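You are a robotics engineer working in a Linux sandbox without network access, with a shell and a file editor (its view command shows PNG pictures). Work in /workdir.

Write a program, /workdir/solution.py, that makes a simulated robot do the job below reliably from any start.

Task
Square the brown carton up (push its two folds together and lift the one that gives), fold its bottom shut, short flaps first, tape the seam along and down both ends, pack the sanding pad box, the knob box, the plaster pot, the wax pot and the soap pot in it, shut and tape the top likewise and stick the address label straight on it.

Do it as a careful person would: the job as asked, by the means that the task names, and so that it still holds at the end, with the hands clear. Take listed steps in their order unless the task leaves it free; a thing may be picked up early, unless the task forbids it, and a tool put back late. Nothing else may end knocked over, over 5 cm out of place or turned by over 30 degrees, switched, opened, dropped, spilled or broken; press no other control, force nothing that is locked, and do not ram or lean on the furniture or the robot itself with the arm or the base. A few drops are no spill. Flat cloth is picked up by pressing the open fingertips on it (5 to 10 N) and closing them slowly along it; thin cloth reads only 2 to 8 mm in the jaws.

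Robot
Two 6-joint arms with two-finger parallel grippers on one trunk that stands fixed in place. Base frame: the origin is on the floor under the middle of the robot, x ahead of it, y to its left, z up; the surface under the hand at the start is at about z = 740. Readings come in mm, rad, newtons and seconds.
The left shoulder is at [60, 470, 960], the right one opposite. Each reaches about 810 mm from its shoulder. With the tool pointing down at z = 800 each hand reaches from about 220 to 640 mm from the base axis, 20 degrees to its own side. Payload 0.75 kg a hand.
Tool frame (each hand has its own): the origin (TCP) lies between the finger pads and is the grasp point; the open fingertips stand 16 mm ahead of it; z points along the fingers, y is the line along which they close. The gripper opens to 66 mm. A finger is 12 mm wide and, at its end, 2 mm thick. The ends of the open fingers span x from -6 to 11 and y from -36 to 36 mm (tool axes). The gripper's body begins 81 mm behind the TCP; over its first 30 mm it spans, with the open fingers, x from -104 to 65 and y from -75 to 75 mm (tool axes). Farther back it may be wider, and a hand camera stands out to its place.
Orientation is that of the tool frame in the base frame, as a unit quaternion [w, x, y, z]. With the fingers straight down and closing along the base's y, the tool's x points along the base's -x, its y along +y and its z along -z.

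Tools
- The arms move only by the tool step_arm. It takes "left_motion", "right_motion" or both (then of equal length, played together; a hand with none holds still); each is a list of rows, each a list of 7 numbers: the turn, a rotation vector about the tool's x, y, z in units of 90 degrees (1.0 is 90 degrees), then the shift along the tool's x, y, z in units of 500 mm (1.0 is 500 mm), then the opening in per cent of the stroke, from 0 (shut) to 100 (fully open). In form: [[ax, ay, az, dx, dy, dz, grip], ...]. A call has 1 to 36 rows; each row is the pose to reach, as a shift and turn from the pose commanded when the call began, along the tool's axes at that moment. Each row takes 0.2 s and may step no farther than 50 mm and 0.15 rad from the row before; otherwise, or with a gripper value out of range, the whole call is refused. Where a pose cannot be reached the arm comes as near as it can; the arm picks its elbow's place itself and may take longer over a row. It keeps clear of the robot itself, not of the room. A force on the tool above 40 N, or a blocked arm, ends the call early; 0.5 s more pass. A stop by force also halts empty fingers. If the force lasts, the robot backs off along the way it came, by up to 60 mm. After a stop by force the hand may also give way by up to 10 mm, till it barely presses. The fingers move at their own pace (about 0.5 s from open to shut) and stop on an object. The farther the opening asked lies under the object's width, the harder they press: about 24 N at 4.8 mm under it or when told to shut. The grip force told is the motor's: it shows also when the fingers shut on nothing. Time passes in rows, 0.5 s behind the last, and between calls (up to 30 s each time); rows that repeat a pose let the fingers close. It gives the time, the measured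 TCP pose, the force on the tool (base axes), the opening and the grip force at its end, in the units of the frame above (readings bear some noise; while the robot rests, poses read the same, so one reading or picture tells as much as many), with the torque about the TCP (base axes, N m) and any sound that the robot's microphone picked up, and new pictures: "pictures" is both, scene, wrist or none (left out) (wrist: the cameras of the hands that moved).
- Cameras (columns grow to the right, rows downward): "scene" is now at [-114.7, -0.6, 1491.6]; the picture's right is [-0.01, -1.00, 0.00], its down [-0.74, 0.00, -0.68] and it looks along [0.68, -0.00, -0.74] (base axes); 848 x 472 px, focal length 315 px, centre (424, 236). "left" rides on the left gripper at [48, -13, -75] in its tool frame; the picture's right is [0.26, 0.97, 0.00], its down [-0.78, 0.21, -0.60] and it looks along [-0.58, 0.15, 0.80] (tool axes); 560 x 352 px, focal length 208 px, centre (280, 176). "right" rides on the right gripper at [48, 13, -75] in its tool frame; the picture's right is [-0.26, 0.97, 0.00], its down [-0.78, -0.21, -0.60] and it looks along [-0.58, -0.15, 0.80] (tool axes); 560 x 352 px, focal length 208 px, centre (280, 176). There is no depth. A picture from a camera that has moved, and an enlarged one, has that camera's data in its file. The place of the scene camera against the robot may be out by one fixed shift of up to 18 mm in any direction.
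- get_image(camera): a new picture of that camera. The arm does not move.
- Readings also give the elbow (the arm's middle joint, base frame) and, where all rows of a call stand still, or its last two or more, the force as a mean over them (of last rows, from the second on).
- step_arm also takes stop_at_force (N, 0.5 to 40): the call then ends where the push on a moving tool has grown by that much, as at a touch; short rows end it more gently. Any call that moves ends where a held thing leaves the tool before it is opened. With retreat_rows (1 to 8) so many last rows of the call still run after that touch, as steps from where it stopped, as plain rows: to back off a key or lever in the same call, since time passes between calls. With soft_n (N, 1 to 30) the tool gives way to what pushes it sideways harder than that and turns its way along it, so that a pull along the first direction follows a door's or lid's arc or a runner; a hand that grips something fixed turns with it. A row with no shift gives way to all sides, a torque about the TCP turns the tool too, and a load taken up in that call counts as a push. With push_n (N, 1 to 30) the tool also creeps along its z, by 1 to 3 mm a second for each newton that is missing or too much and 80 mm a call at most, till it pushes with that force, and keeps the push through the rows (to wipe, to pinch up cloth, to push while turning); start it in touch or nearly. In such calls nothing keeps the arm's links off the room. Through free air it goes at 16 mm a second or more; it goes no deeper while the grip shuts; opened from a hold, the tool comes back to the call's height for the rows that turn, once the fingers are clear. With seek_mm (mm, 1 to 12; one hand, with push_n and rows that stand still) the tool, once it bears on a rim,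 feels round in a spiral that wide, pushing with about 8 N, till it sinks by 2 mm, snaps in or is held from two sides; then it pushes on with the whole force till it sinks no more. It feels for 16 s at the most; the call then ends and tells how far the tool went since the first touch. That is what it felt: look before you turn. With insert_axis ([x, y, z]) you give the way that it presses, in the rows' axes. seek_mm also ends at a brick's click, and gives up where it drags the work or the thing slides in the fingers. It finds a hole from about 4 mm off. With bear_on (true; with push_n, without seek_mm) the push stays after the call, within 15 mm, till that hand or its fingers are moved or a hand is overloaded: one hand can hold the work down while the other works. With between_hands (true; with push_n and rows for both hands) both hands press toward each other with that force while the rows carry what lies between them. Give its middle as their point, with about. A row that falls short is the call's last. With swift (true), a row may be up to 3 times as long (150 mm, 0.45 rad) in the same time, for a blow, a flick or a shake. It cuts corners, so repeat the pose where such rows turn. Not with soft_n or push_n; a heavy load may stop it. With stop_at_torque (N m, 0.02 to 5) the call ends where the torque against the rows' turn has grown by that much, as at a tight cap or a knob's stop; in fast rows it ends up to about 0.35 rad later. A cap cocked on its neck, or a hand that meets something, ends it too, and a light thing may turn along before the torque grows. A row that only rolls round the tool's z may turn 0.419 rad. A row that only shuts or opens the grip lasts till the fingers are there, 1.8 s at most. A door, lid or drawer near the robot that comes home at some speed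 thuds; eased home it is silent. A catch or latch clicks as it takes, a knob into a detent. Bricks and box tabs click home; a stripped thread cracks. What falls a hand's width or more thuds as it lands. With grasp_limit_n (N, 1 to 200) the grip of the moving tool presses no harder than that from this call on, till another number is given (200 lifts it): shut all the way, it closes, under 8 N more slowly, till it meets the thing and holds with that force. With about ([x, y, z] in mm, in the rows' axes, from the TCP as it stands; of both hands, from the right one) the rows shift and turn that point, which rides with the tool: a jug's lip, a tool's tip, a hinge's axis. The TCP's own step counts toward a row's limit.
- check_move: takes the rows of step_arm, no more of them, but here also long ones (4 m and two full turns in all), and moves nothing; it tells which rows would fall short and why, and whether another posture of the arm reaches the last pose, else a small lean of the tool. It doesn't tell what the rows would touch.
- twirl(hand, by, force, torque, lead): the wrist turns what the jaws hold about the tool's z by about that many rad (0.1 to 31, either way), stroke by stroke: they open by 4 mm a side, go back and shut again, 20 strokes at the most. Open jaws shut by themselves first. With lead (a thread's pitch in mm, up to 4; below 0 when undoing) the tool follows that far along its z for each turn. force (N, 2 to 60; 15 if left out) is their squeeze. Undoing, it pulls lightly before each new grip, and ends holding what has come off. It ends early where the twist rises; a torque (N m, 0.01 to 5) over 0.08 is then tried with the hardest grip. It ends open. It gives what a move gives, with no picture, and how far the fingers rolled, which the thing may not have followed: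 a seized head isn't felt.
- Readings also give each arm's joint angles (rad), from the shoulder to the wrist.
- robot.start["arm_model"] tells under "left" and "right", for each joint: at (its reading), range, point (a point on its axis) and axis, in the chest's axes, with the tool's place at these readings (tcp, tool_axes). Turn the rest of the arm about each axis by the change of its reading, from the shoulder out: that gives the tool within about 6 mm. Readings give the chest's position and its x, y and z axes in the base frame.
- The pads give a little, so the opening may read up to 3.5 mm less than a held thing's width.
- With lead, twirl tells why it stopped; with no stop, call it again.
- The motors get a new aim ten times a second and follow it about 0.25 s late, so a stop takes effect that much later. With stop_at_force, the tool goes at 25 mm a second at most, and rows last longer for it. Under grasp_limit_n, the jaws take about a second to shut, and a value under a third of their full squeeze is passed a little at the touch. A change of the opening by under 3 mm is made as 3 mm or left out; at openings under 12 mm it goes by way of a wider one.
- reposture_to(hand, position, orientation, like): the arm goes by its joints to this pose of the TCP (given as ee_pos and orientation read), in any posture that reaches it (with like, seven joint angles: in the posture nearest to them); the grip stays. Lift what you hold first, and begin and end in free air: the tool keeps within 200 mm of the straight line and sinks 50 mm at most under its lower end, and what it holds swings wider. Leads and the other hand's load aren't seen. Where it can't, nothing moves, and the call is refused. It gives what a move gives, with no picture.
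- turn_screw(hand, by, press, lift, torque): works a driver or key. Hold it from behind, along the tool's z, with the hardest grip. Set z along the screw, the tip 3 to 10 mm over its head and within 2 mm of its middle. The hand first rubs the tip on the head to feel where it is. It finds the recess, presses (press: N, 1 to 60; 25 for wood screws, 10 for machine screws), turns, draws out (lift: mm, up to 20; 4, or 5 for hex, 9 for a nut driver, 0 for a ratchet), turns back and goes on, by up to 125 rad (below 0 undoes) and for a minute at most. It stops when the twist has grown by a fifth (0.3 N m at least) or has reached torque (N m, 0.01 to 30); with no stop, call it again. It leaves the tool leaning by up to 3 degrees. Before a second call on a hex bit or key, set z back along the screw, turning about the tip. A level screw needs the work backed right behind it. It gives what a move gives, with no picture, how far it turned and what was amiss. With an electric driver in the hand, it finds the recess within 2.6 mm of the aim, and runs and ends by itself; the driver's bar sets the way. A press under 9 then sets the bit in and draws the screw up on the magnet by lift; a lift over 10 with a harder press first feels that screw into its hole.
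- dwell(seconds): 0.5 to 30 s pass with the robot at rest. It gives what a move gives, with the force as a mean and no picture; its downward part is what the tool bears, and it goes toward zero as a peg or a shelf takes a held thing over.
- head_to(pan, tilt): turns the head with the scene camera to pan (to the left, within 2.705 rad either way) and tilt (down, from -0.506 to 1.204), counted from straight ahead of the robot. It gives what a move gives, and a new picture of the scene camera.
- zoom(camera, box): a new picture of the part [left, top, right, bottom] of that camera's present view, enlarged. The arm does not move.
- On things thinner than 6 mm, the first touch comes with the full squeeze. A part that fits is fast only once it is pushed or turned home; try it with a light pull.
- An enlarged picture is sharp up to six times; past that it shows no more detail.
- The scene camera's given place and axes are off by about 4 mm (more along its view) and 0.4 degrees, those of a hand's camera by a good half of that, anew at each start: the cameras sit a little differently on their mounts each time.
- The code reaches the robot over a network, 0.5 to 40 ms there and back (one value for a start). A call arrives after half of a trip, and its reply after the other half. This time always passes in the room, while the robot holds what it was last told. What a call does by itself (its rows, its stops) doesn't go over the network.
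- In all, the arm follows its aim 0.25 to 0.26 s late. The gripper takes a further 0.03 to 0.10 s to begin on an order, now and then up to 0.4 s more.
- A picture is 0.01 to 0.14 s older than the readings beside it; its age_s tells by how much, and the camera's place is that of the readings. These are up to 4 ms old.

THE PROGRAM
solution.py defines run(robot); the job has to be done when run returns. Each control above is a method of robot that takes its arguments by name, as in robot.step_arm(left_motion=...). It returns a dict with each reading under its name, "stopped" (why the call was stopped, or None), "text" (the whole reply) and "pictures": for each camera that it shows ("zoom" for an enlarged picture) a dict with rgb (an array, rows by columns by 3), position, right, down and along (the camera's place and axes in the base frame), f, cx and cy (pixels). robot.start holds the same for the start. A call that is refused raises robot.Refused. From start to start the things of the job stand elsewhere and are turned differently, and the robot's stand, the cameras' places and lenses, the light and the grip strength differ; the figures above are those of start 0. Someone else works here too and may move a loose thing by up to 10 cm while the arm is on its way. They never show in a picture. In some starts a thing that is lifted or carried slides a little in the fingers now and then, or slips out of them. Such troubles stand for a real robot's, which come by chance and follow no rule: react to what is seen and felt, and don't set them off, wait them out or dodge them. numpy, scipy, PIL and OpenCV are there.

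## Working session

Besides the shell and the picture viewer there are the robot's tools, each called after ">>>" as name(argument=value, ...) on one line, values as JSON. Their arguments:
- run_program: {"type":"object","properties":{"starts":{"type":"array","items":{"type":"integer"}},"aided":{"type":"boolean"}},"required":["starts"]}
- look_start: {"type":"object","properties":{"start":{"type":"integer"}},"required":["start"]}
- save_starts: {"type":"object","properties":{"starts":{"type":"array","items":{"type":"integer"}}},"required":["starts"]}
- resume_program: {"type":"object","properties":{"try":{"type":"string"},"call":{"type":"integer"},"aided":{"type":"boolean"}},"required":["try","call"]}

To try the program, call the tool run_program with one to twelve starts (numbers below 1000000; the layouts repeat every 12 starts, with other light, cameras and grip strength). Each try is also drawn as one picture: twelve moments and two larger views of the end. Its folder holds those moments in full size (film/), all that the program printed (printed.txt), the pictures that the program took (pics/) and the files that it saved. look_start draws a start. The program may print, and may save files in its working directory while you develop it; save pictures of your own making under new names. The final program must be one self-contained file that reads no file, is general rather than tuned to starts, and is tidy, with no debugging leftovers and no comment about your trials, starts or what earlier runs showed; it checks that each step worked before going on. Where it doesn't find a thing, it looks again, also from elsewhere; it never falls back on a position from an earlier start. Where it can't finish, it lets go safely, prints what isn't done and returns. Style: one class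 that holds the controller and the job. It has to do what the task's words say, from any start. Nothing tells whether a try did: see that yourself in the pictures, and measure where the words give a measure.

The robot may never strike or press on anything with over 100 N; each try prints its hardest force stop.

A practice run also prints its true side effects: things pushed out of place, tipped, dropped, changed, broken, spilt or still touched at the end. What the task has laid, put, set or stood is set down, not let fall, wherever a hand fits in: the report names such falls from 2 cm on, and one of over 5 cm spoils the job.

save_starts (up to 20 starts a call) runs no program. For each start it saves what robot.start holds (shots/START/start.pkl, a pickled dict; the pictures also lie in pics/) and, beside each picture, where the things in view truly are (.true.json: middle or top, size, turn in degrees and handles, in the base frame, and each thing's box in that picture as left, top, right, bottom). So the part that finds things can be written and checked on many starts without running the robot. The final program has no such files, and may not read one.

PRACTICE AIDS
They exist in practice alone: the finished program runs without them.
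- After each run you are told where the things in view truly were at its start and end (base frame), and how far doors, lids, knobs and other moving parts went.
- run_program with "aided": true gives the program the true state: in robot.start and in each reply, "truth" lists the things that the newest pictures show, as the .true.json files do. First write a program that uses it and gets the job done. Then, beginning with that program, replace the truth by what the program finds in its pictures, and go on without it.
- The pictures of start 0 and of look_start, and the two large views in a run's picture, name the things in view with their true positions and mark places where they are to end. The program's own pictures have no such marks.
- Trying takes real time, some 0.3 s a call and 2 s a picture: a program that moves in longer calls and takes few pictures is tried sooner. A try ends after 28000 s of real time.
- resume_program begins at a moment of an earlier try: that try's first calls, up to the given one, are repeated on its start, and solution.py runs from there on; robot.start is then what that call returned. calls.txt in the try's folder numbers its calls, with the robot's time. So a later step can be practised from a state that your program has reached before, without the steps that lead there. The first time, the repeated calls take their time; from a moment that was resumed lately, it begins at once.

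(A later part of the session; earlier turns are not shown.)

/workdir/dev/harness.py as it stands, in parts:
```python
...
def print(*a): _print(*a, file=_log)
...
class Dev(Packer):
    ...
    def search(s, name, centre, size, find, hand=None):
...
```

```bash
cd /workdir; cat src/50_square.py; cat dev/dry.py; for S in 34 35 36 38 39 42; do echo S$S; grep "saved c" runs/072_start$S/log.txt | awk '{printf "%s@%s ", $3,$6} END {print ""}'; done
```

```text
    # ---------------------------------------------------------------- squaring up

    @staticmethod
    def poke(flat, hand, along, height, lean=15, grip=100.0, push=0 * Z):
        """The outer fingertip so far from the flat carton's left fold, with the hand leaning outwards."""
        side, u = SIDE[hand], flat.R[:, 0]
        R = frame(heading(azimuth_of(u) + 90 - 90 * side, 90 - lean), y=-u)
        return tip_at(flat.p + flat.R @ vec(along - 120, -36, height), R, grip, push, vec(2, 0.33 * side * grip, 16))

    def room_to_square(self, flat, goods, gun):
        """How near the hands and the folds come to other things when the carton is opened where it lies."""
        ways = [self.poke(flat, *stage) for stage in (('left', -9, 4), ('left', 14, 0, 30), ('right', 419, 8))]
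        hands = np.concatenate([way.p + hand_outline(66) @ way.R.T for way in ways])
        folds = flat.p + np.array(list(product((-120, 291), range(-135, 136, 15), [0]))) @ flat.R.T
        return min(room_round(goods + gun, hands), room_round(goods, folds) - 25, room_round(gun, folds) + 4)

    def slide_flat(self, flat, goal):
        """Press two fingertips on the flat carton and draw it over the table."""
        def tips(f, above, force=0.0):
            R = turn(Z, f * azimuth_of(flat.R.T @ goal.R[:, 0])) @ flat.R
            return {hand: tip_at(flat.p + f * (goal.p - flat.p) + R @ vec(along, 0, height + above),
                                 R @ frame(heading(90, 80), x=-Y), 0.0, -force * Z)
                    for hand, along, height in zip(HANDS, (-85, 240), (8, 13))}

        self.enter(**self.per_hand([tips(0, 120), tips(0, 0), tips(1, 0)]), grip=0.0)
        self.move(**tips(0, 15))
        self.settle(*HANDS, within=3)
        self.check_carton_unmoved()
        self.move(**self.per_hand([tips(0, 0), tips(0, 0, 6)]), step=6)
        self.move(**tips(1, 0, 6), step=8)
        for _ in range(2):
            self.shift(**{hand: (way.p - self.pose(hand)[0]) * (X + Y) for hand, way in tips(1, 0).items()}, step=4)
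        self.move(**self.per_hand([tips(1, 8), tips(1, 120)]))
        self.park()

    def make_room(self):
        """Slide the flat carton to where the hands fit beside both folds."""
        goods, gun = list(self.see_goods(GOODS).items()), self.see_gun()
        gun = [(part, Way(gun.p + gun.R @ place, gun.R)) for part, place in GUN_PARTS]
        places = [Way(vec(x, y, TABLE), turn(Z, yaw))
                  for x, y, yaw in product(range(420, 460, 8), range(20, 140, 4), range(-99, -83, 3))]
        goal = max(places, key=lambda place: min(self.room_to_square(place, goods, gun), 20)
                   - 0.1 * abs(place.p[0] - 436) - 0.4 * abs(azimuth_of(place.R[:, 0]) + 90))
        enough = min(self.room_to_square(goal, goods, gun) - 5, 8)
        for _ in range(3):
            flat = self.see_flat()
            near = np.linalg.norm(flat.p - goal.p) < 12 and abs(azimuth_of(flat.R.T @ goal.R[:, 0])) < 3
            if near and self.room_to_square(flat, goods, gun) > enough:
                return flat
            self.slide_flat(flat, goal)
        return self.see_flat()

    def open_flat(self, flat):
        """Push the folds together, lift the right one, and bend the walls over until they stay square."""
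        u, table = flat.R[:, 0], dict.fromkeys(HANDS, 0.0)

        def poke(hand, along, height, *arguments, **options):
            return self.poke(flat, hand, along, height + table[hand], *arguments, **options)

        def outer_tip(hand):
            return self.point(hand, vec(2, 33 * SIDE[hand], 16))

        def opened(angle, force, lean=43, grip=0.0):
            c, s = np.cos(np.radians(angle)), np.sin(np.radians(angle))
            slid = np.clip(175 - (62 * c / s if 170 * s > 62 else 170 * c), 2, 100)
            return dict(left=poke('left', slid - 2 * s, 3 - min(angle / 4, 4), lean, grip, force * u),
                        right=poke('right', slid + 240 + 170 * c, 4 + 170 * s,
                                   push=-force * unit((240 + 170 * c) * u + 170 * s * Z)))

        paths = {hand: [poke(hand, along, height) for height in (130, 14)] for hand, along in zip(HANDS, (-9, 419))}
        self.enter(**paths, grip=100.0)
        self.move(**paths)
        self.settle(*HANDS)
        self.check_carton_unmoved()
        for hand in HANDS:
            if not self.touch(hand, -30 * Z):
                raise Trouble('the table is not felt beside the carton')
            table[hand] = outer_tip(hand)[2] - TABLE
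        for off in (9, 1):
            self.move(poke('left', -off, 3), poke('right', 410 + off, 10), step=3)
            self.settle(*HANDS, within=0.8)
        for force in (4, 12):
            self.move(Way(push=force * u), Way(push=-force * u))
        apart = np.linalg.norm(outer_tip('left') - outer_tip('right'))
        first = [opened(*stage, 100) for stage in ((2, 12, 15), (7, 12, 15), (12, 10, 22), (20, 8, 30), (28, 6, 38))]
        self.move(**self.per_hand(first[1:]), step=6)
        if np.linalg.norm(outer_tip('left') - outer_tip('right')) > apart - 5:
            self.move(**self.per_hand(first[::-1]), step=8)
            self.move(**{hand: path[::-1] for hand, path in paths.items()}, step=10)
            raise Trouble('the carton only tilts')
        self.move(**opened(35, 4, 43, 100), step=8)
        self.move(**opened(35, 4), ramp=True)
        self.move(**self.per_hand([opened(*stage) for stage in ((50, 2), (70, 1), (90, 0), (100, 0))]), step=8)
        self.move(right=Way(push=-4 * Z))
        self.move(Way(self.arms['left'].way.p - 25 * u + 8 * Z), opened(110, 0)['right']._replace(push=-4 * Z), step=6)
        self.shift(left=-30 * u + 120 * Z)
        self.shift(left=-60 * u + 60 * Z)
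        self.move(right=[opened(angle, 0)['right']._replace(push=-4 * Z) for angle in (120, 130, 136)], step=8)
        self.wait(25)
        self.move(right=[opened(angle, 0)['right'] for angle in (125, 110, 95, 80)], step=10)
        self.shift(right=90 * u + 80 * Z)
        self.park()
        self.carton = Way(flat.p + 105 * u, flat.R)

    def square_up(self):
        self.open_flat(self.make_room())
        if self.see_sleeve() < 74:
            raise Trouble('the carton does not stay square')
"""kinematic dry run of the job on the layouts: python dev/dry.py [starts]"""
import os, sys, builtins, traceback
sys.path.insert(0,'/workdir/dev'); import lays
src=''.join(open(f).read() for f in sorted(lays.glob.glob('/workdir/src/[0-8]*.py'))); G={'__name__':'sol'}
exec(compile(src,'solution.py','exec'),G); globals().update({k:v for k,v in G.items() if not k.startswith('__')}); G['DEAD_BAND']=0*DEAD_BAND; G['STIFFNESS']=STIFFNESS*1e3
def hull(h,q,grip):
    p,R=forward(h,q); g=grip*.33; S=[]
    for s in (-1,1):
        for z,r in ((14,3),(0,7),(-20,12),(-45,20)): S.append((vec(2,s*(g+r),z),r))
        for y in (20,55): S.append((vec(0,s*y,-88),21))
    S+=[(vec(55,-13*SIDE[h],-78),13),(vec(35,-8*SIDE[h],-95),10),(vec(-82,0,-110),32),(vec(-40,0,-125),22),(vec(0,0,-130),28),(vec(0,0,-165),32),(vec(0,0,-200),36)]
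    held=F.b.held
    if h=='right' and F.b.arms[h].weight:
        S+=[(held.p+held.R@vec(38+28*np.cos(a),9.5+28*np.sin(a),0),27) for a in np.arange(6)*1.047]+[(held.p+held.R@vec(141.5,-50.5,c),12) for c in (-16,0,16)]+[(held.p+held.R@vec(a,b,0),14) for a,b in ((-140,-18.5),(-110,-18.5),(100,-25))]
    C=[p+R@c for c,r in S]; r=[r for c,r in S]
    W=p-R[:,2]*199.7; E=SHOULDER*vec(1,SIDE[h],1)+about(2,-SIDE[h]*q[0])@about(1,q[1])@UPPER_ARM
    for f in (.15,.3,.45,.6,.8,1): C.append(W+f*(E-W)); r.append(32)
    return np.array(C),np.array(r,float)
class Fake:
    Refused=ZeroDivisionError
    def __init__(s): s.q={h:PARKED.copy() for h in HANDS}; s.g={h:100. for h in HANDS}; s.t=0; s.n=0; s.start=s.reply(); s.flags={}
    def reply(s,stopped=None):
        o=dict(t=round(s.t,1),stopped=stopped,text='heard: rip')
        for h in HANDS:
            p,R=forward(h,s.q[h]); x,y,z,w=Rotation.from_matrix(R).as_quat()
            o.update({h+'_ee_pos':p,h+'_orientation':[w,x,y,z],h+'_joint angles':np.insert(s.q[h],2,0),h+'_grip_width':s.g[h]*.66,h+'_ft_force':[0,0,0]})
        return o
    def dwell(s,seconds): s.t+=seconds; return s.reply()
    def step_arm(s,**k):
        s.n+=1; rows={h:k[h+'_motion'] for h in HANDS if h+'_motion' in k}; P0={h:forward(h,s.q[h]) for h in rows}
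        st=[f for f in traceback.extract_stack() if f.filename=='solution.py']; swinging=any(f.name=='swing_to' for f in st)
        fr=[f for f in st if f.name not in ('call','move','shift','touch','swing_to','enter','park','settle','roll')][-1]; where=f'{s.b.stepname[-6:]} {fr.name}:{fr.lineno}'
        def flag(key,v): s.flags[where,key]=min(s.flags.get((where,key),1e9),v)
        N=len(next(iter(rows.values()))); prev=dict(P0)
        if 'stop_at_force' in k: N=4
        for i in range(N):
            for h in rows:
                r=np.array(rows[h][i]); p,R=P0[h][0]+P0[h][1]@r[3:6]*500,P0[h][1]@from_rotvec(r[:3]*np.pi/2)
                if np.linalg.norm(p-prev[h][0])>50 or np.linalg.norm(rotvec(R.T@prev[h][1]))>.15: flag(h+' ROWSTEP',-np.linalg.norm(p-prev[h][0]))
                prev[h]=p,R; q=inverse(h,p,R)
                if abs(q-s.q[h]).max()>.4: flag(h+' jump',-abs(q-s.q[h]).max())
                s.q[h]=q; s.g[h]=r[6]; m=np.minimum(q-JOINT_MIN,JOINT_MAX-q)
                if m.min()<.06: flag(h+f' limit{m.argmin()+1}',m.min())
            H={h:hull(h,s.q[h],s.g[h]) for h in HANDS}
            d=(np.linalg.norm(H['left'][0][:,None]-H['right'][0][None],axis=2)-H['left'][1][:,None]-H['right'][1][None]).min()
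            if d<15: flag('HANDS',d)
            for h in rows:
                C,r=H[h]; d=(np.linalg.norm(np.maximum(C[:,[0,2]]-(190,833),0),axis=1)-r).min()
                if d<22: flag(h+' deck',d)
                d=(C[:,2]-r)[C[:,0]>240].min(initial=999)-740
                if d<-3: flag(h+' table',d)
                for name,(w,size) in s.b.obstacles().items():
                    if not swinging and (name=='carton' or (name,fr.name) in (('gun','take_gun'),('gun','put_gun_back'),('handle','take_gun'),('handle','put_gun_back'),('feeder','take_label')) or name[:4]==s.b.stepname[9:13]): continue
                    L=(C-vec(*w.p[:2],TABLE+size[2]/2))@w.R; e=np.maximum(abs(L)-vec(*size)/2,0)
                    if name=='gun' or 'pot' in name: e=np.c_[np.maximum(np.hypot(L[:,0],L[:,1])-size[0]/2,0),e[:,2]]
                    d=(np.linalg.norm(e,axis=1)-r).min()
                    if d<(18 if swinging else 6): flag(h+' '+name+' swing'*swinging,d)
        s.t+=N*.2+.5
        return s.reply('touch' if 'stop_at_force' in k else None)
class Mock(Packer):
    def setup(s,L):
        s.L=L; s.goods={g:L.goods[h] for g,h in zip(GOODS,lays.GOODS)}; s.flat=L.flat; s.size=None; s.w=2
    def attempt(s,name,*a):
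        s.stepname=name; ok=Packer.attempt(s,name,*a)
        if name.startswith('pack'): s.goods.pop(a[1])
        return ok
    def obstacles(s):
        o={g.name:(w,(*g.size[:2],g.size[2]+9)) for g,w in s.goods.items()}; L=s.L
        o['feeder']=(Way(L.label.p+25*L.label.R[:,0],L.label.R),(118,120,75)); o['leaflet']=(Way(vec(760,-20,0),np.eye(3)),(170,480,260))
        if not s.gun: o['gun']=(Way(L.gun.p+L.gun.R@ROLL,L.gun.R),(106,106,58)); o['handle']=(Way(L.gun.p+L.gun.R@vec(-88,-18.5,0),L.gun.R),(130,22,43))
        if s.size and s.carton: o['carton']=(s.carton,s.size)
        return o
    def calibrate(s): pass
    def settle(s,*a,**k): pass
    def look_at(s,*a): pass
    look_from=look_at
    def see_flat(s): return s.flat
    def check_carton_unmoved(s): pass
    def resemblance(s,base,state,reach=0): return 0 if s.size==(247,270,177) else .5 if state is OPEN else .6
    def taped_side_up(s): s.tk=getattr(s,'tk',0)+1; s.see_carton(*((BOTTOM_UP,SHUT),(UPRIGHT,OPEN))[s.tk>1]); return s.tk==1
    def see_gun_in_hand(s):
        R=turn(Y,-float(os.environ.get('PIV',47.5)))@np.diag([1.,-1,-1]); s.held=Way(vec(10,0,0)-R@HANDLE,R); s.arms['right'].contact=s.held.p+R@ROLLER
    def slide_flat(s,flat,goal): Packer.slide_flat(s,flat,goal); s.flat=goal; print('   goal',goal.p[:2],round(azimuth_of(goal.R[:,0])),end=' ')
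    def see_sleeve(s): s.size=(247,270,177); return 86
    def carry_round(s,base): s.size=(247,177,base+189); Packer.carry_round(s,base)
    def see_carton(s,base,state,*a): s.size=(247,177,base+WALL+(CARD if state is SHUT else FLAP)); return s.carton
    def tape_seen(s,*a): return np.ones(1,bool)
    def gap_seen(s,*a): return False
    def see_goods(s,goods): return {g:s.goods[g] for g in goods}
    def see_gun(s): s.w=22; return s.L.gun
    def gun_below(s,g): return g
    def point(s,h,c=FINGERTIP): s.k=getattr(s,'k',0)+1; return Packer.point(s,h,c)
    def see_label(s,guess,reach,*a): return s.L.label if reach>100 else guess
    def find_label(s,v,g,r): s.lk=getattr(s,'lk',0)+1; return g if s.lk==1 else None
    def fit_good(s,v,good,g,*a): return g,1
    def plan_packing(s,*a): r=Packer.plan_packing(s,*a); s.w=r[0]; return r
    def width(s,h): return s.w
ALL={}
for st in (list(map(int,sys.argv[1:])) or range(12)):
    F=Fake(); F.b=Mock(F); F.b.setup(lays.layout(st)); print(st,end=' '); F.b.work(); print('t',round(F.t),'calls',F.n)
    for k,v in F.flags.items(): ALL.setdefault(k,[]).append(f'{st}:{v:.2f}' if 'limit' in k[1] or 'jump' in k[1] else f'{st}:{v:.0f}')
for k,v in ALL.items(): print(*k,' '.join(v) if len(v)<7 else f'{len(v)}x {min(v,key=lambda x:float(x.split(":")[1]))}')
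S34
c1@38 c2@123 c3@160 c4@195 c5@314 c6@340 c7@404 c8@444 c9@486 c10@527 c11@564 c12@595 
S35
c1@38 c2@108 c3@145 c4@179 c5@555 c6@598 c7@653 c8@715 
S36
c1@38 c2@108 c3@146 c4@178 
S38
c1@38 c2@107 c3@144 c4@177 c5@299 c6@324 c7@382 c8@419 c9@459 c10@499 c11@535 c12@568 c13@693 
S39
c1@38 c2@109 c3@146 c4@177 c5@526 c6@551 c7@604 c8@644 c9@684 c10@722 c11@757 c12@789 c13@912 
S42
c1@38 c2@110 c3@146 c4@176 c5@294 c6@320 c7@378 c8@416 c9@479 c10@517 c11@557 c12@591 
```

```bash
cd /workdir; cat dev/tp.sh; cat tmp/t1.py; awk '/== step 5/,/saved c5/' runs/072_start39/log.txt | grep -E "draw_tape|tape|held|!!" | head -42 | cut -c1-210
```

```text
#!/bin/bash
# tp.sh run [start]: tape strokes in short
for f in /workdir/runs/$1_start${2:-*}/log.txt; do echo "== $f" | sed 's/.*runs.//'; grep -E "heard|ROL|tape [SLR]|^Trying to shut" $f | sed -E 's/.*heard: (.*)/<\1>/; s/rip/r/g; s/, //g; s/.*ROL\(([-0-9]+),([-0-9]+),([-0-9]+)\).*/\1,\2,\3/; s/ *tape S (.*)/\nS\1/; s/ *tape L (.*)/L\1/; s/ *tape R (.*)/R\1\n/; s/Trying.*: (.*)/!!\1\n/' | tr '\n' '~' | sed 's/~~/\n/g; s/~/ /g'; echo; done
import re,glob,numpy as np
for f in sorted(glob.glob('runs/072_start*/log.txt')):
    L=open(f).read()
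    for blk in L.split('draw_tape:41')[1:]:
        st=re.findall(r'draw_tape:(49|52) \| r\((\S+?)\) e\((\S+?)\)(\d+)d F\((\S+?)\) w(\d+) .*?ROL\((\S+?)\)',blk.split('tape L')[0]); t=re.search(r'tape L (\S+)',blk)
        o=''
        for s in st:
            a,b=(np.array(eval(s[i])) for i in (1,6)); d=b-a; o+=f' {a[0]},{d[0]},{d[1]},{d[2]} w{s[5]} {s[3]}d |'
        print(f[9:16],t and t[1],o)
== step 5 shut and tape the bottom
[205] see tape gun (449,-287)-1.3 0.66  | true (445,-288)-1.0
[227] draw_tape:23 | r(172,-4,169) e(1,0,-11)2d F(12,7,-1) w22 || (337,-107,876)-38/90 bb90 fb90 lb90 lw89 rb90 ROL(161,2,166)
[230] held 48.9 (47,-18,39) 0.77 | true 49.1 (48,-11,34)
[231] draw_tape:23 | r(161,-2,150) e(0,1,-9)1d F(11,6,-2) w22 || (337,-107,876)-38/90 bb90 fb90 lb90 lw89 rb90 ROL(149,-6,154)
[234] held 48.9 (48,-18,39) 0.77 | true 49.3 (49,-11,34)
[235] draw_tape:28 | r(146,-5,127) e(-0,-0,-10)2d F(11,4,-2) w22 || (337,-107,876)-38/90 bb90 fb90 lb90 lw89 rb90 ROL(134,-7,132)
   [239] !! heard: rip
[239] draw_tape:31 | r(126,4,138) e(-3,5,2)1d F(12,4,-2) w23 || (338,-105,876)-38/90 bb90 fb90 lb90 lw89 rb90 ROL(131,1,140)
   [241] !! heard: rip, rip
[241] draw_tape:32 | r(122,1,180) e(-7,7,-1)2d F(-1,-7,-9) w23 || (338,-105,876)-38/90 bb90 fb90 lb90 lw89 rb90 ROL(133,-2,181)
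   [244] !! heard: rip
[244] draw_tape:38 | r(116,-4,200) e(0,-2,-0)0d F(8,7,3) w22 || (338,-105,876)-38/90 bb90 fb90 lb90 lw89 rb90 ROL(106,-8,201)
   [246] !! heard: rip
[246] draw_tape:39 | r(89,-3,200) e(-3,-2,-0)0d F(-1,-6,-0) w22 || (338,-105,876)-38/90 bb90 fb90 lb90 lw89 rb90 ROL(80,-8,200)
   [248] !! heard: rip
[248] draw_tape:40 | r(52,-2,200) e(-3,-1,-1)0d F(-2,-7,-1) w22 || (338,-104,876)-38/90 bb90 fb90 lb90 lw89 rb90 ROL(44,-7,200)
[250] draw_tape:41 | l(-11,68,211) e(0,2,-2)1d F(-6,4,-1) w0 || (338,-104,876)-38/90 bb90 bt3.0 fb90 lb90 lw89 rb90
[252] draw_tape:43 | l(-10,67,193) e(3,4,5)1d F(-2,5,18) w0 || (337,-107,876)-38/90 bb90 bt1.0 fb90 lb90 lw89 rb90
   [254] !! heard: rip, rip
[254] draw_tape:44 | r(-32,0,200) e(-4,0,-1)1d F(-0,-8,-0) w22 || (336,-108,876)-38/90 bb90 fb90 lb90 lw89 ROL(-42,-7,200)
   [256] !! heard: rip, rip
[256] draw_tape:45 | r(-108,0,198) e(-4,-1,-3)1d F(1,-11,-2) w22 || (336,-108,876)-38/90 bb90 fb90 lb90 lw89 rb90 ROL(-114,-6,200)
[258] draw_tape:46 | r(-157,8,186) e(-1,-0,7)3d F(2,-8,-6) w22 || (336,-108,876)-38/90 bb90 fb90 lb90 lw89 rb90 ROL(-167,1,184)
   [260] !! heard: rip
[260] draw_tape:49 | r(-115,6,190) e(12,-2,7)4d F(-2,-1,-6) w23 || (337,-109,876)-37/90 bb90 fb90 lb90 lw89 rb90 ROL(-134,-5,175)
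[262] draw_tape:49 | r(-113,4,173) e(15,-2,13)5d F(-1,-11,-5) w23 || (337,-109,876)-37/90 bb90 fb90 lb90 lw89 rb90 ROL(-135,-9,156)
   [264] !! heard: rip
[264] draw_tape:49 | r(-112,3,156) e(16,-2,14)5d F(-3,3,-1) w23 || (337,-109,876)-37/90 bb90 fb90 lb90 lw89 rb90 ROL(-134,-7,138)
   [266] !! heard: snap
[266] draw_tape:52 | r(-114,-0,143) e(11,-1,8)4d F(-3,12,-2) w23 || (337,-109,876)-37/90 bb90 fb90 lb90 lw89 rb90 ROL(-143,-12,133)
[268] draw_tape:53 | r(-207,-11,177) e(-4,1,-2)2d F(-1,-7,-8) w23 || (337,-109,876)-37/90 bb90 fb90 lb90 lw89 rb90 ROL(-235,-18,175)
[270] draw_tape:55 | l(-10,92,223) e(1,1,-5)1d F(0,0,-4) w0 | r(-193,2,235) e(-4,1,1)2d F(-0,0,-6) w22 || (339,-102,876)-37/90 bb90 bt1.4 fb90 lb90 lw89 ROL(-216,-5,235)
[272] draw_tape:56 | l(-114,202,289) e(3,2,1)1d F(6,-3,1) w0 || (339,-102,876)-37/90 bb90 bt1.4 fb90 lb90 lw89
[275] draw_tape:58 | r(154,-1,242) e(-0,-4,4)1d F(-10,-6,-11) w22 || (339,-102,876)-37/90 bb90 fb90 lb90 rb90 ROL(138,-3,243)
      tape S #######################################
      tape L ########.........
Trying to shut and tape the bottom: tape is missing on the left end.
Trying to shut and tape the bottom: the carton is not seen.
Trying to shut and tape the bottom: the carton is not seen.
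Trying to shut and tape the bottom: the carton is not seen.
[431] see tape gun (447,-286)-2.4 0.66  | true (444,-287)-2.0
```

```bash
cd /workdir; cat > tmp/t2.py <<'E'
import re,glob,sys,numpy as np
for f in sorted(sum((glob.glob(f'runs/{r}_start*/log.txt') for r in sys.argv[1:]),[])):
    L=open(f).read().split('\n'); o=''; top=0; on=False; snd=''
    for l in L:
        m=re.search(r'draw_tape:(\d+) .*r\((\S+?)\) e.*ROL\((\S+?)\)',l)
        if 'heard' in l: snd=l.split('heard: ')[1].replace('rip','r').replace(', ','')
        if m:
            a,b=np.array(eval(m[2])),np.array(eval(m[3]))
            if a[0]<-90 and not on and b[2]>100 and not o: on=True; top=188 if b[2]>160 else 105; o=f'{f[5:8]}_{f[14:16]} {"B" if top>150 else "T"}'
            elif on and b[0]>-180: o+=f' |{snd} {b[0]},{b[1]},{top-b[2]}({top-a[2]})'
            else: on=False
            snd=''
        if 'tape L' in l: t=l.split()[-1]; print(o,'=>',2+4*(t.rfind('#')), t if '.#' in t else ''); o=''; on=False
        if l.startswith('Trying') and o: print(o,'=> fail'); o=''; on=False
E
python tmp/t2.py 070 071 072 | cut -c1-200
```

```text
070_24 B | -134,10,6(0) | -131,10,12(6) |r -129,8,28(8) | -129,6,38(17) |r -130,4,45(25) |snap -136,5,43(27) => fail
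070_24 B |r -131,-2,3(-1) | -131,-2,6(2) |r -130,-6,26(7) | -130,-8,37(17) |r -130,-9,43(23) |snap -135,-6,42(29) => 62 
070_24 T |r -116,16,-11(-5) | -116,17,-9(-6) | -121,13,-9(-5) | -138,4,5(0) | -146,9,6(1) |r -132,-3,34(10) | -133,-1,37(14) |r -134,1,45(21) |snaprsnaprsnap -140,-4,50(33) => 66 
070_25 B |rr -128,3,-11(-11) | -125,2,-11(-10) | -130,0,-13(-12) | -137,0,-12(-13) | -154,-3,3(-1) | -161,-3,0(-5) | -169,-5,1(-5) | -177,-3,7(1) |rsnap -155,-19,32(5) | -157,-20,33(3) | -157,-22,34(3
070_25 T |r -140,7,5(-1) | -135,5,13(7) | -136,0,29(8) | -136,-4,39(17) |r -136,-5,49(26) |snap -144,-9,44(29) => 66 
070_26 B |r -138,7,7(-1) | -135,7,5(-3) | -141,3,8(0) | -147,4,5(-3) | -155,3,5(-4) | -162,5,8(0) | -168,2,16(7) | -135,-3,31(8) |r -135,-4,42(18) | -136,-4,47(23) |snap -143,-5,43(26) => 54 
070_26 T |r -110,7,-12(1) | -110,7,-12(1) | -76,4,-11(1) |r -71,4,-10(4) | -67,7,-11(8) | -62,8,-12(3) => 66 ..........#######
070_27 B | -139,-36,5(6) | -136,-39,11(11) | -101,-44,8(8) | -100,-46,18(18) | -101,-44,22(22) | -100,-46,29(29) | -99,-43,37(37) | -105,-47,48(50) => fail
070_27 B |r -116,-2,-12(-3) | -113,-3,-12(-3) | -116,-7,-13(-3) | -146,-10,12(5) |r -137,-23,42(17) | -137,-23,42(17) | -137,-22,43(19) |snap -145,-24,47(31) => 62 
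070_27 T |rr -109,6,-11(3) | -108,5,-11(0) | -110,3,-12(0) | -117,0,-12(-1) |r -126,2,-11(-1) | -133,2,-12(0) | -135,2,-12(0) |r -145,1,-12(0) |rr -70,0,-12(1) | -64,1,-12(4) |r -60,3,-11(10) | -55,7,
070_28 B |r -119,11,-12(-11) | -120,13,-10(-11) | -121,9,-13(-12) | -140,6,2(-3) | -149,10,3(-3) | -156,8,6(0) | -162,8,7(2) |r -139,8,30(9) | -140,7,31(10) |r -139,12,42(21) |snap -145,10,47(31) => 5
070_28 T |r -113,9,-10(-3) | -130,7,20(13) |r -130,5,36(14) | -129,1,40(18) |r -130,-2,47(23) |snap -138,-4,45(28) => 66 
070_29 B | -117,20,-12(-10) | -115,19,-11(-10) | -117,16,-13(-10) | -129,14,-11(-10) | -149,18,6(-3) | -159,20,9(-1) | -168,21,7(-2) | -172,21,6(-2) | -141,10,37(8) | -142,11,47(16) | -143,12,53(22) |
070_29 B |r -147,1,13(1) | -141,-2,12(1) |r -139,-12,35(9) |r -139,-11,42(17) | -139,-13,49(23) |snap -145,-14,47(29) => 54 
070_29 T |r -142,2,7(2) | -138,-1,9(4) |r -139,-13,33(10) | -139,-14,35(13) |r -138,-15,49(27) |snap -146,-14,49(33) => 66 
071_24 B |r -157,4,11(8) |r -130,-1,22(6) | -131,-3,39(20) |r -131,-6,53(35) |snap -138,-7,51(39) => 54 
071_24 T | -158,6,9(6) |r -132,4,21(4) | -132,0,38(21) |r -132,-2,48(30) |snaprsnap -138,-3,52(40) => 66 
071_29 B | -166,0,9(5) | -134,-7,21(1) |r -136,-17,41(20) | -136,-19,55(34) |snap -143,-16,53(39) => 34 
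071_29 B | -172,-1,8(4) |r -136,-6,20(0) | -137,-16,41(19) | -137,-19,53(31) |snap -145,-19,54(41) => 34 
071_29 B | -167,-2,13(9) |r -137,-6,26(5) | -138,-17,41(19) | -138,-17,57(35) |snap -146,-17,53(40) => 38 
071_29 T | -167,1,10(7) | -138,-11,22(1) |r -140,-13,42(21) | -138,-15,56(35) |snap -148,-18,53(40) => 66 #########.....###
071_29 T | -167,4,5(3) |r -140,-6,18(-4) | -138,-9,39(18) | -140,-12,55(34) |snaprsnap -150,-19,58(46) => 66 #########.#######
071_30 B |r -161,6,14(8) |r -135,5,25(3) |r -134,0,42(20) | -135,-2,58(36) |snap -139,-2,52(37) => 58 
071_31 B | -164,4,7(3) | -136,-1,19(-2) |r -138,-6,41(17) | -137,-6,57(34) |snap -145,-12,55(40) => 34 
071_31 B | -167,5,8(4) | -138,-4,20(-1) |r -138,-12,41(19) | -140,-17,56(33) |snap -147,-16,53(39) => 38 
071_31 T |r -165,10,8(4) |r -140,1,24(2) |r -139,-6,43(20) | -140,-9,60(36) |snaprsnap -148,-10,53(37) => 66 
071_32 B | -158,5,6(6) |r -133,4,18(3) | -133,1,35(19) |r -134,0,51(34) |snap -140,-2,50(40) => 50 
071_32 T | -162,9,4(5) |r -135,7,16(2) | -134,2,34(20) |r -135,0,51(36) |snap -140,-2,47(39) => 66 
071_33 B | -157,4,7(4) |r -132,-7,23(2) |r -134,-11,43(20) | -133,-15,60(36) |snap -142,-18,53(38) => 54 
072_34 B | -160,7,6(3) |r -131,1,10(-1) |r -132,0,31(18) |r -132,0,54(40) |snap -139,1,51(43) => 50 
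072_34 T | -157,14,2(-4) |r -126,10,-6(-13) |r -84,14,-10(-4) |r -76,7,-10(7) | -71,12,-10(3) => 66 ###.......#######
072_34 T | -158,12,-1(-2) | -90,13,-11(-12) |r -85,12,-11(-4) | -79,7,-9(9) |r -73,12,-11(4) => 66 ####......#######
072_34 T | -157,11,1(0) | -90,15,-11(-14) |r -85,12,-11(-2) | -81,10,-10(6) |r -71,11,-11(5) => 66 ###.......#######
072_34 T | -158,14,0(-2) | -130,9,-5(-10) | -128,9,-6(-8) | -129,10,-6(-1) | -129,9,-4(1) | -130,11,-5(7) |snap -147,-13,63(56) => 66 ###.......#######
072_35 B | -156,8,3(0) | -109,9,-12(-17) |r -84,12,-11(-4) | -79,9,-10(3) |r -68,11,-12(0) => -2 
072_35 B | -159,6,7(3) | -124,6,-5(-10) | -124,7,-5(-8) | -125,5,-4(-1) | -124,4,-5(6) | -125,4,-4(9) |snap -140,-14,65(57) => -2 
072_35 B | -158,10,0(-5) |r -129,2,12(-3) |r -128,0,34(19) |r -130,-3,51(34) |snap -135,-3,52(40) => 54 
072_37 B | -162,4,8(5) |r -133,-1,14(1) |r -134,-2,41(25) | -132,-2,52(36) |snap -138,-2,50(40) => 50 
072_37 T | -159,8,9(7) |r -137,-2,21(1) |r -136,-5,41(20) |rsnapr -136,-9,59(37) |snap -145,-11,55(43) => 66 
072_38 B | -163,6,4(2) |r -131,3,5(-4) |r -131,2,26(17) |r -130,-2,53(42) |snap -136,2,51(44) => 50 
072_38 T | -164,12,3(0) | -129,12,-5(-8) | -129,10,-4(-6) | -131,10,-3(2) | -132,9,-2(5) | -131,7,-2(13) |rsnapr -150,-9,67(58) => 66 
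072_39 B | -167,1,4(2) |r -134,-5,13(-2) | -135,-9,32(15) |r -134,-7,50(32) |snap -143,-12,55(45) => 30 
072_39 B | -171,-1,3(1) |r -135,-14,14(0) | -135,-11,32(17) | -135,-13,47(31) |snap -142,-14,54(46) => 38 
072_39 T | -166,0,5(4) |r -138,-4,15(-2) |r -139,-4,35(17) |r -138,-8,53(34) |snaprsnap -147,-10,55(46) => 66 
072_42 B | -162,7,4(2) |r -132,7,2(-6) |r -133,8,29(17) |r -132,6,54(40) |snap -139,7,52(44) => 62 
072_45 B | -161,2,6(2) |r -129,-5,19(3) |r -129,-5,30(14) |r -131,-7,49(32) |snap -138,-9,54(44) => 50 
072_45 T | -159,5,7(5) |r -131,-1,17(2) |r -132,-3,44(25) |snapr -132,-2,53(34) |snaprsnaprsnap -138,-5,52(41) => 66 
```

```bash
cd /workdir; cp -r src tmp/src_072; time python dev/dry.py 0 3 6 2>&1 | cut -c1-150; for a in -35.0 -31.0; do sed -i "s/^WORK_AZIMUTH = -[0-9.]*/WORK_AZIMUTH = $a/" src/00_head.py; echo ==== $a; python dev/dry.py 0 3 6 2>&1 | cut -c1-150; done; sed -i "s/^WORK_AZIMUTH = -[0-9.]*/WORK_AZIMUTH = -39.0/" src/00_head.py
```

```text
0    goal [420.  96.] -87 t 804 calls 278
3    goal [436. 116.] -90 t 797 calls 278
6    goal [436.  92.] -90 t 795 calls 278
tom up roll_up:967 left deck 0:16
tom up take_short_flaps:951 left deck 0:16 3:20 6:20
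tom up roll_up:969 left deck 0:21
tom up roll_up:972 left deck 0:20 3:20 6:20
tom up roll_up:972 right deck 0:20 3:20 6:20
tom up take_short_flaps:951 right deck 0:20 3:20 6:20
bottom shut_long_flaps:1182 HANDS 0:14 3:14 6:14
ad box pack:1401 left soap pot 0:-0 3:-1 6:-1
he top shut_long_flaps:1182 HANDS 0:14 3:14 6:14
he top draw_tape:1272 right leaflet swing 0:10 3:14 6:9
bel on stick_label:1477 right deck 0:22 3:22 6:22
bel on stick_label:1481 right deck 0:11 3:11 6:11
bel on stick_label:1493 right deck 0:22 3:22 6:22
bel on stick_label:1494 right deck 0:11 3:11 6:11
bel on stick_label:1495 right deck 0:12 3:12 6:12
bel on stick_label:1495 HANDS 0:14 3:14 6:14
bottom take_gun:1209 right feeder 6:3
bottom put_gun_back:1247 right feeder 6:4
he top take_gun:1209 right feeder 6:3
he top put_gun_back:1247 right feeder 6:4
==== -35.0
0    goal [420.  96.] -87 Trying to fold the short bottom flaps: the right arm cannot reach [ 499. -185. 1067.].
Trying to fold the short bottom flaps: the right arm cannot reach [ 499. -185. 1067.].
Trying to fold the short bottom flaps: the right arm cannot reach [ 499. -185. 1067.].
Trying to fold the short bottom flaps: the right arm cannot reach [ 499. -185. 1067.].
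Trying to fold the short bottom flaps: the right arm cannot reach [ 499. -185. 1067.].
Not done: fold the short bottom flaps, shut and tape the bottom, turn the carton over, pack the sanding pad box, pack the knob box, pack the plaster p
t 434 calls 117
3    goal [436. 116.] -90 Trying to fold the short bottom flaps: the right arm cannot reach [ 499. -185. 1067.].
Trying to fold the short bottom flaps: the right arm cannot reach [ 499. -185. 1067.].
Trying to fold the short bottom flaps: the right arm cannot reach [ 499. -185. 1067.].
Trying to fold the short bottom flaps: the right arm cannot reach [ 499. -185. 1067.].
Trying to fold the short bottom flaps: the right arm cannot reach [ 499. -185. 1067.].
Not done: fold the short bottom flaps, shut and tape the bottom, turn the carton over, pack the sanding pad box, pack the knob box, pack the plaster p
t 435 calls 117
6    goal [436.  92.] -90 Trying to fold the short bottom flaps: the right arm cannot reach [ 499. -185. 1067.].
Trying to fold the short bottom flaps: the right arm cannot reach [ 499. -185. 1067.].
Trying to fold the short bottom flaps: the right arm cannot reach [ 499. -185. 1067.].
Trying to fold the short bottom flaps: the right arm cannot reach [ 499. -185. 1067.].
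Trying to fold the short bottom flaps: the right arm cannot reach [ 499. -185. 1067.].
Not done: fold the short bottom flaps, shut and tape the bottom, turn the carton over, pack the sanding pad box, pack the knob box, pack the plaster p
t 433 calls 117
tom up roll_up:967 left deck 0:16
tom up take_short_flaps:951 left deck 0:16 3:20 6:20
tom up roll_up:969 left deck 0:21
tom up roll_up:972 left deck 0:20 3:20 6:20
tom up roll_up:972 right deck 0:20 3:20 6:20
tom up take_short_flaps:951 right deck 0:20 3:20 6:20
 flaps withdraw:1516 left ROWSTEP 0:-471 3:-471 6:-471
 flaps withdraw:1516 left jump 0:-1.19 3:-1.19 6:-1.19
 flaps withdraw:1516 right ROWSTEP 0:-177 3:-177 6:-177
 flaps withdraw:1522 left deck 0:-36 3:-36 6:-36
 flaps withdraw:1522 right limit5 0:-0.25 3:-0.25 6:-0.25
 flaps withdraw:1527 left carton swing 0:-21 3:-21 6:-21
 flaps spread_long_flaps:1103 right carton swing 0:-28 3:-28 6:-28
 flaps spread_long_flaps:1103 left carton swing 0:-21 3:-21 6:-21
 flaps fold_short_flaps:1135 right limit5 0:-0.01 3:-0.01 6:-0.01
 flaps withdraw:1516 left limit6 0:-0.07 3:-0.07 6:-0.07
 flaps withdraw:1516 left deck 0:-36 3:-36 6:-36
 flaps withdraw:1516 left table 0:-89 3:-89 6:-89
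 flaps withdraw:1516 right gun 0:-28 3:-28 6:-28
 flaps withdraw:1522 left limit6 0:-0.12 3:-0.12 6:-0.12
 flaps withdraw:1522 left table 0:-57 3:-57 6:-57
 flaps withdraw:1522 left limit2 0:-0.20 3:-0.20 6:-0.20
 flaps withdraw:1522 right gun 0:-32 3:-32 6:-35
 flaps withdraw:1522 right table 0:-70 3:-70 6:-70
 flaps withdraw:1527 left soap pot swing 0:12
 flaps withdraw:1527 left deck 0:-36 3:-36 6:-36
 flaps withdraw:1527 left limit5 0:0.01 3:0.01 6:0.01
 flaps withdraw:1527 right limit5 0:-0.22 3:-0.22 6:-0.22
 flaps withdraw:1527 right carton swing 0:15 3:15 6:15
 flaps spread_long_flaps:1103 left limit5 0:0.05 3:0.05 6:0.05
 flaps spread_long_flaps:1103 left deck 0:-36 3:-36 6:-36
 flaps spread_long_flaps:1103 left soap pot swing 0:-12
 flaps spread_long_flaps:1103 left plaster pot swing 0:-7
 flaps spread_long_flaps:1105 left limit5 0:0.00 3:0.00 6:0.00
 flaps spread_long_flaps:1107 left limit5 0:-0.06 3:-0.06 6:-0.06
 flaps spread_long_flaps:1108 left limit5 0:-0.05 3:-0.05 6:-0.05
 flaps fold_short_flaps:1135 left deck 0:-36 3:-36 6:-36
 flaps fold_short_flaps:1137 left deck 0:-36 3:-36 6:-36
 flaps fold_short_flaps:1141 left deck 0:-36 3:-36 6:-36
 flaps withdraw:1516 left limit2 0:-0.38 3:-0.38 6:-0.38
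 flaps withdraw:1516 right jump 0:-0.44 3:-0.44 6:-0.44
 flaps withdraw:1516 right limit2 0:0.01 3:0.01 6:0.01
 flaps withdraw:1516 right table 0:-41 3:-41 6:-41
 flaps withdraw:1516 right handle 0:-5 3:-3 6:-6
 flaps withdraw:1522 right limit2 0:0.03 3:0.03 6:0.03
 flaps withdraw:1522 right handle 0:-31 3:-31 6:-32
 flaps withdraw:1522 right feeder 0:-36 3:-36 6:-36
 flaps withdraw:1527 left limit2 0:-0.51 3:-0.51 6:-0.51
 flaps withdraw:1527 left table 0:-296 3:-296 6:-296
 flaps withdraw:1527 left jump 0:-6.26 3:-6.26 6:-6.26
 flaps spread_long_flaps:1103 left limit2 0:-0.51 3:-0.51 6:-0.51
 flaps spread_long_flaps:1103 left jump 0:-6.23 3:-6.23 6:-6.23
 flaps spread_long_flaps:1103 left table 0:-279 3:-279 6:-279
 flaps spread_long_flaps:1103 left limit4 0:-0.14 3:-0.14 6:-0.14
 flaps spread_long_flaps:1105 left limit2 0:-0.13 3:-0.13 6:-0.13
 flaps spread_long_flaps:1105 left table 0:-216 3:-216 6:-216
 flaps spread_long_flaps:1107 left limit2 0:-0.17 3:-0.17 6:-0.17
 flaps spread_long_flaps:1107 left table 0:-233 3:-233 6:-233
 flaps spread_long_flaps:1108 left limit2 0:-0.16 3:-0.16 6:-0.16
 flaps spread_long_flaps:1108 left table 0:-228 3:-228 6:-228
 flaps spread_long_flaps:1108 left limit4 0:0.01 3:0.01 6:0.01
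 flaps fold_short_flaps:1135 left table 0:-154 3:-154 6:-154
 flaps fold_short_flaps:1135 left limit6 0:-0.04 3:-0.04 6:-0.04
 flaps fold_short_flaps:1135 left limit2 0:-0.05 3:-0.05 6:-0.05
 flaps fold_short_flaps:1137 left limit2 0:-0.27 3:-0.27 6:-0.27
 flaps fold_short_flaps:1137 left table 0:-219 3:-219 6:-219
 flaps fold_short_flaps:1137 right gun 0:5
 flaps fold_short_flaps:1138 right gun 0:-19 3:-13 6:2
 flaps fold_short_flaps:1140 right gun 0:-19 3:-13 6:2
 flaps fold_short_flaps:1141 left limit2 0:-0.25 3:-0.25 6:-0.25
 flaps fold_short_flaps:1141 left table 0:-216 3:-216 6:-216
 flaps fold_short_flaps:1141 right gun 0:-0
 flaps withdraw:1522 left jump 0:-6.23 3:-6.23 6:-6.23
 flaps spread_long_flaps:1103 left wax pot swing 3:-5
==== -31.0
0    goal [420.  96.] -87 Trying to fold the short bottom flaps: the right arm cannot reach [ 506. -176. 1047.].
Trying to fold the short bottom flaps: the right arm cannot reach [ 506. -176. 1047.].
Trying to fold the short bottom flaps: the right arm cannot reach [ 506. -176. 1047.].
Trying to fold the short bottom flaps: the right arm cannot reach [ 506. -176. 1047.].
Trying to fold the short bottom flaps: the right arm cannot reach [ 506. -176. 1047.].
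Not done: fold the short bottom flaps, shut and tape the bottom, turn the carton over, pack the sanding pad box, pack the knob box, pack the plaster p
t 439 calls 117
3    goal [436. 116.] -90 Trying to fold the short bottom flaps: the right arm cannot reach [ 506. -176. 1047.].
Trying to fold the short bottom flaps: the right arm cannot reach [ 506. -176. 1047.].
Trying to fold the short bottom flaps: the right arm cannot reach [ 506. -176. 1047.].
Trying to fold the short bottom flaps: the right arm cannot reach [ 506. -176. 1047.].
Trying to fold the short bottom flaps: the right arm cannot reach [ 506. -176. 1047.].
Not done: fold the short bottom flaps, shut and tape the bottom, turn the carton over, pack the sanding pad box, pack the knob box, pack the plaster p
t 440 calls 117
6    goal [436.  92.] -90 Trying to fold the short bottom flaps: the right arm cannot reach [ 506. -176. 1047.].
Trying to fold the short bottom flaps: the right arm cannot reach [ 506. -176. 1047.].
Trying to fold the short bottom flaps: the right arm cannot reach [ 506. -176. 1047.].
Trying to fold the short bottom flaps: the right arm cannot reach [ 506. -176. 1047.].
Trying to fold the short bottom flaps: the right arm cannot reach [ 506. -176. 1047.].
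Not done: fold the short bottom flaps, shut and tape the bottom, turn the carton over, pack the sanding pad box, pack the knob box, pack the plaster p
t 437 calls 117
tom up roll_up:967 left deck 0:16
tom up take_short_flaps:951 left deck 0:16 3:20 6:20
tom up roll_up:969 left deck 0:21
tom up roll_up:972 left deck 0:20 3:20 6:20
tom up roll_up:972 right deck 0:20 3:20 6:20
tom up take_short_flaps:951 right deck 0:20 3:20 6:20
 flaps fold_short_flaps:1135 right limit5 0:-0.05 3:-0.05 6:-0.05
 flaps withdraw:1516 left ROWSTEP 0:-238 3:-238 6:-238
 flaps withdraw:1516 left jump 0:-0.59 3:-0.59 6:-0.59
 flaps withdraw:1522 left deck 0:-36 3:-36 6:-36
 flaps withdraw:1527 left carton swing 0:-21 3:-21 6:-21
 flaps withdraw:1527 left deck 0:-32 3:-32 6:-32
 flaps spread_long_flaps:1103 left carton swing 0:-21 3:-21 6:-21
 flaps spread_long_flaps:1103 right carton swing 0:-28 3:-28 6:-28
 flaps fold_short_flaps:1137 right limit5 0:0.04 3:0.04 6:0.04
 flaps withdraw:1516 left limit6 0:0.03 3:0.03 6:0.03
 flaps withdraw:1516 right ROWSTEP 0:-219 3:-219 6:-219
 flaps withdraw:1516 left deck 0:-21 3:-21 6:-21
 flaps withdraw:1516 left table 0:-11 3:-11 6:-11
 flaps withdraw:1522 left limit6 0:0.04 3:0.04 6:0.04
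 flaps withdraw:1522 left table 0:-92 3:-92 6:-92
 flaps withdraw:1522 left limit2 0:-0.32 3:-0.32 6:-0.32
 flaps withdraw:1522 right limit5 0:-0.11 3:-0.11 6:-0.11
 flaps withdraw:1527 left plaster pot swing 0:14
 flaps withdraw:1527 left soap pot swing 0:4
 flaps withdraw:1527 left limit5 0:-0.06 3:-0.06 6:-0.06
 flaps withdraw:1527 left jump 0:-0.42 3:-0.42 6:-0.42
 flaps withdraw:1527 right limit5 0:-0.07 3:-0.07 6:-0.07
 flaps spread_long_flaps:1103 left limit5 0:-0.02 3:-0.02 6:-0.02
 flaps spread_long_flaps:1103 left deck 0:-32 3:-32 6:-32
 flaps spread_long_flaps:1103 left soap pot swing 0:-12
 flaps spread_long_flaps:1103 left plaster pot swing 0:-7
 flaps spread_long_flaps:1107 left limit5 0:0.01 3:0.01 6:0.01
 flaps spread_long_flaps:1108 left limit5 0:0.02 3:0.02 6:0.02
 flaps fold_short_flaps:1135 left deck 0:15 3:15 6:15
 flaps fold_short_flaps:1137 left deck 0:5 3:5 6:5
 flaps fold_short_flaps:1141 left deck 0:-11 3:-11 6:-11
 flaps fold_short_flaps:1135 right limit2 0:-0.05 3:-0.05 6:-0.05
 flaps fold_short_flaps:1137 right limit2 0:-0.04 3:-0.04 6:-0.04
 flaps fold_short_flaps:1138 right limit2 0:-0.10 3:-0.10 6:-0.10
 flaps fold_short_flaps:1140 right limit2 0:-0.10 3:-0.10 6:-0.10
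 flaps fold_short_flaps:1141 right limit2 0:-0.09 3:-0.09 6:-0.09
 flaps withdraw:1516 right limit2 0:-0.46 3:-0.46 6:-0.46
 flaps withdraw:1516 right table 0:-154 3:-154 6:-154
 flaps withdraw:1516 right gun 0:-32 3:-32 6:-32
 flaps withdraw:1522 right limit2 0:-0.56 3:-0.56 6:-0.56
 flaps withdraw:1522 right table 0:-277 3:-277 6:-277
 flaps withdraw:1522 right gun 0:-36 3:-36 6:-36
 flaps withdraw:1522 right handle 0:-21 3:-21 6:-25
 flaps withdraw:1527 right carton swing 0:-21 3:-21 6:-21
 flaps fold_short_flaps:1137 right gun 0:-13 3:-9 6:5
 flaps fold_short_flaps:1138 right gun 0:-13 3:-9 6:5
 flaps fold_short_flaps:1140 right gun 0:-13 3:-9 6:5
 flaps fold_short_flaps:1141 right gun 0:-13 3:-9 6:1
 flaps withdraw:1516 right jump 0:-0.40 3:-0.40 6:-0.40
 flaps withdraw:1516 right handle 0:-5 3:-1 6:-5
 flaps withdraw:1522 right feeder 0:-20 3:-15 6:-27
 flaps spread_long_flaps:1103 left wax pot swing 3:-7
real	0m13.130s
user	0m12.799s
sys	0m0.144s
```

```bash
cd /workdir; for f in runs/07[12]_start*/log.txt; do echo -n "${f:5:11} "; grep -E "== step|see carton" $f | sed -E 's/== step ([0-9]+).*/<\1>/; s/.*see carton (\S+) .*/\1/' | tr '\n' ' ' | sed -E 's/<([0-9]+)> (\S+) [^<]*/\1:\2 /g; s/<[12]>//g' | cut -c1-230; echo; done
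```

```text
071_start24 1: 3:<4> 5:(392,-50)-37.3 6:(395,-42)-35.6 7:(415,-17)-111.4 8:(406,-36)-38.4 9:(406,-36)-38.4 10:(406,-36)-38.4 11:(406,-36)-38.4 12:(406,-36)-38.4 13:(397,-41)-38.7 14:(401,-38)-37.5 

071_start29 1: 3:<4> 5:(394,-45)-38.6 6:(406,-29)-33.5 7:(412,-18)-109.7 8:(404,-34)-40.1 9:(404,-34)-40.1 10:(404,-34)-40.1 11:(404,-34)-40.1 12:(404,-33)-40.1 13:(400,-35)-39.7 14:(404,-26)-40.4 

071_start30 1: 3:<4> 5:(395,-47)-37.3 6:(404,-40)-33.8 7:(415,-18)-110.9 

071_start31 1: 3:<4> 5:(395,-42)-36.7 6:(406,-27)-33.4 7:(412,-15)-110.5 8:(406,-35)-39.9 9:(404,-35)-39.9 10:(405,-35)-39.9 11:(406,-35)-39.9 12:(404,-35)-39.6 13:(396,-41)-40.0 14:(401,-35)-39.0 

071_start32 1: 3:<4> 5:(386,-48)-38.4 6:(390,-42)-36.9 7:(409,-17)-111.6 8:(404,-34)-39.3 9:(404,-34)-39.3 10:(404,-34)-39.3 11:(404,-34)-39.3 12:(404,-34)-39.3 13:(394,-40)-39.3 14:(399,-37)-38.1 

071_start33 1: 3:<4> 5:(405,-39)-35.0 6:(406,-33)-34.4 

072_start34 1: 3:<4> 5:(398,-43)-37.6 6:(399,-39)-36.7 7:(409,-14)-111.4 8:(403,-36)-39.0 9:(403,-36)-39.0 10:(403,-36)-39.0 11:(403,-36)-39.0 12:(403,-36)-39.0 13:(394,-42)-39.9 

072_start35 1: 3:<4> 5:(398,-40)-37.5 6:(409,-21)-33.9 7:(416,-16)-111.3 8:(402,-34)-39.9 9:(403,-35)-39.9 

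072_start36 1: 3:<4> 5:(404,-40)-37.7 

072_start37 1: 3:<4> 5:(393,-46)-38.2 6:(394,-41)-36.4 7:(410,-15)-110.8 8:(405,-33)-39.9 9:(405,-33)-39.9 10:(405,-33)-39.9 11:(405,-33)-39.9 12:(406,-33)-39.9 13:(397,-37)-40.3 14:(404,-30)-40.3 

072_start38 1: 3:<4> 5:(393,-37)-38.1 6:(394,-31)-37.1 7:(412,-17)-107.1 8:(400,-38)-41.6 9:(400,-38)-41.6 10:(399,-39)-41.3 11:(399,-39)-41.3 12:(399,-39)-41.6 13:(394,-45)-40.7 14:(395,-44)-40.3 

072_start39 1: 3:<4> 5:(387,-45)-38.4 6:(398,-24)-36.7 7:(409,-19)-108.7 8:(401,-35)-40.7 9:(400,-35)-40.4 10:(400,-35)-40.4 11:(400,-35)-40.4 12:(400,-35)-40.4 13:(391,-44)-40.4 14:(395,-40)-38.9 

072_start42 1: 3:<4> 5:(394,-45)-37.6 6:(404,-36)-34.1 7:(412,-18)-108.1 8:(402,-37)-41.3 9:(402,-36)-41.6 10:(403,-37)-41.3 11:(402,-36)-41.6 12:(402,-36)-41.6 13:(398,-39)-40.7 

072_start45 1: 3:<4> 5:(397,-43)-39.2 6:(401,-37)-36.9 7:(410,-17)-111.1 8:(406,-35)-39.3 9:(406,-35)-39.3 10:(406,-35)-39.3 11:(406,-35)-39.3 12:(406,-35)-39.3 13:(397,-41)-39.6 14:(401,-36)-38.4 
```

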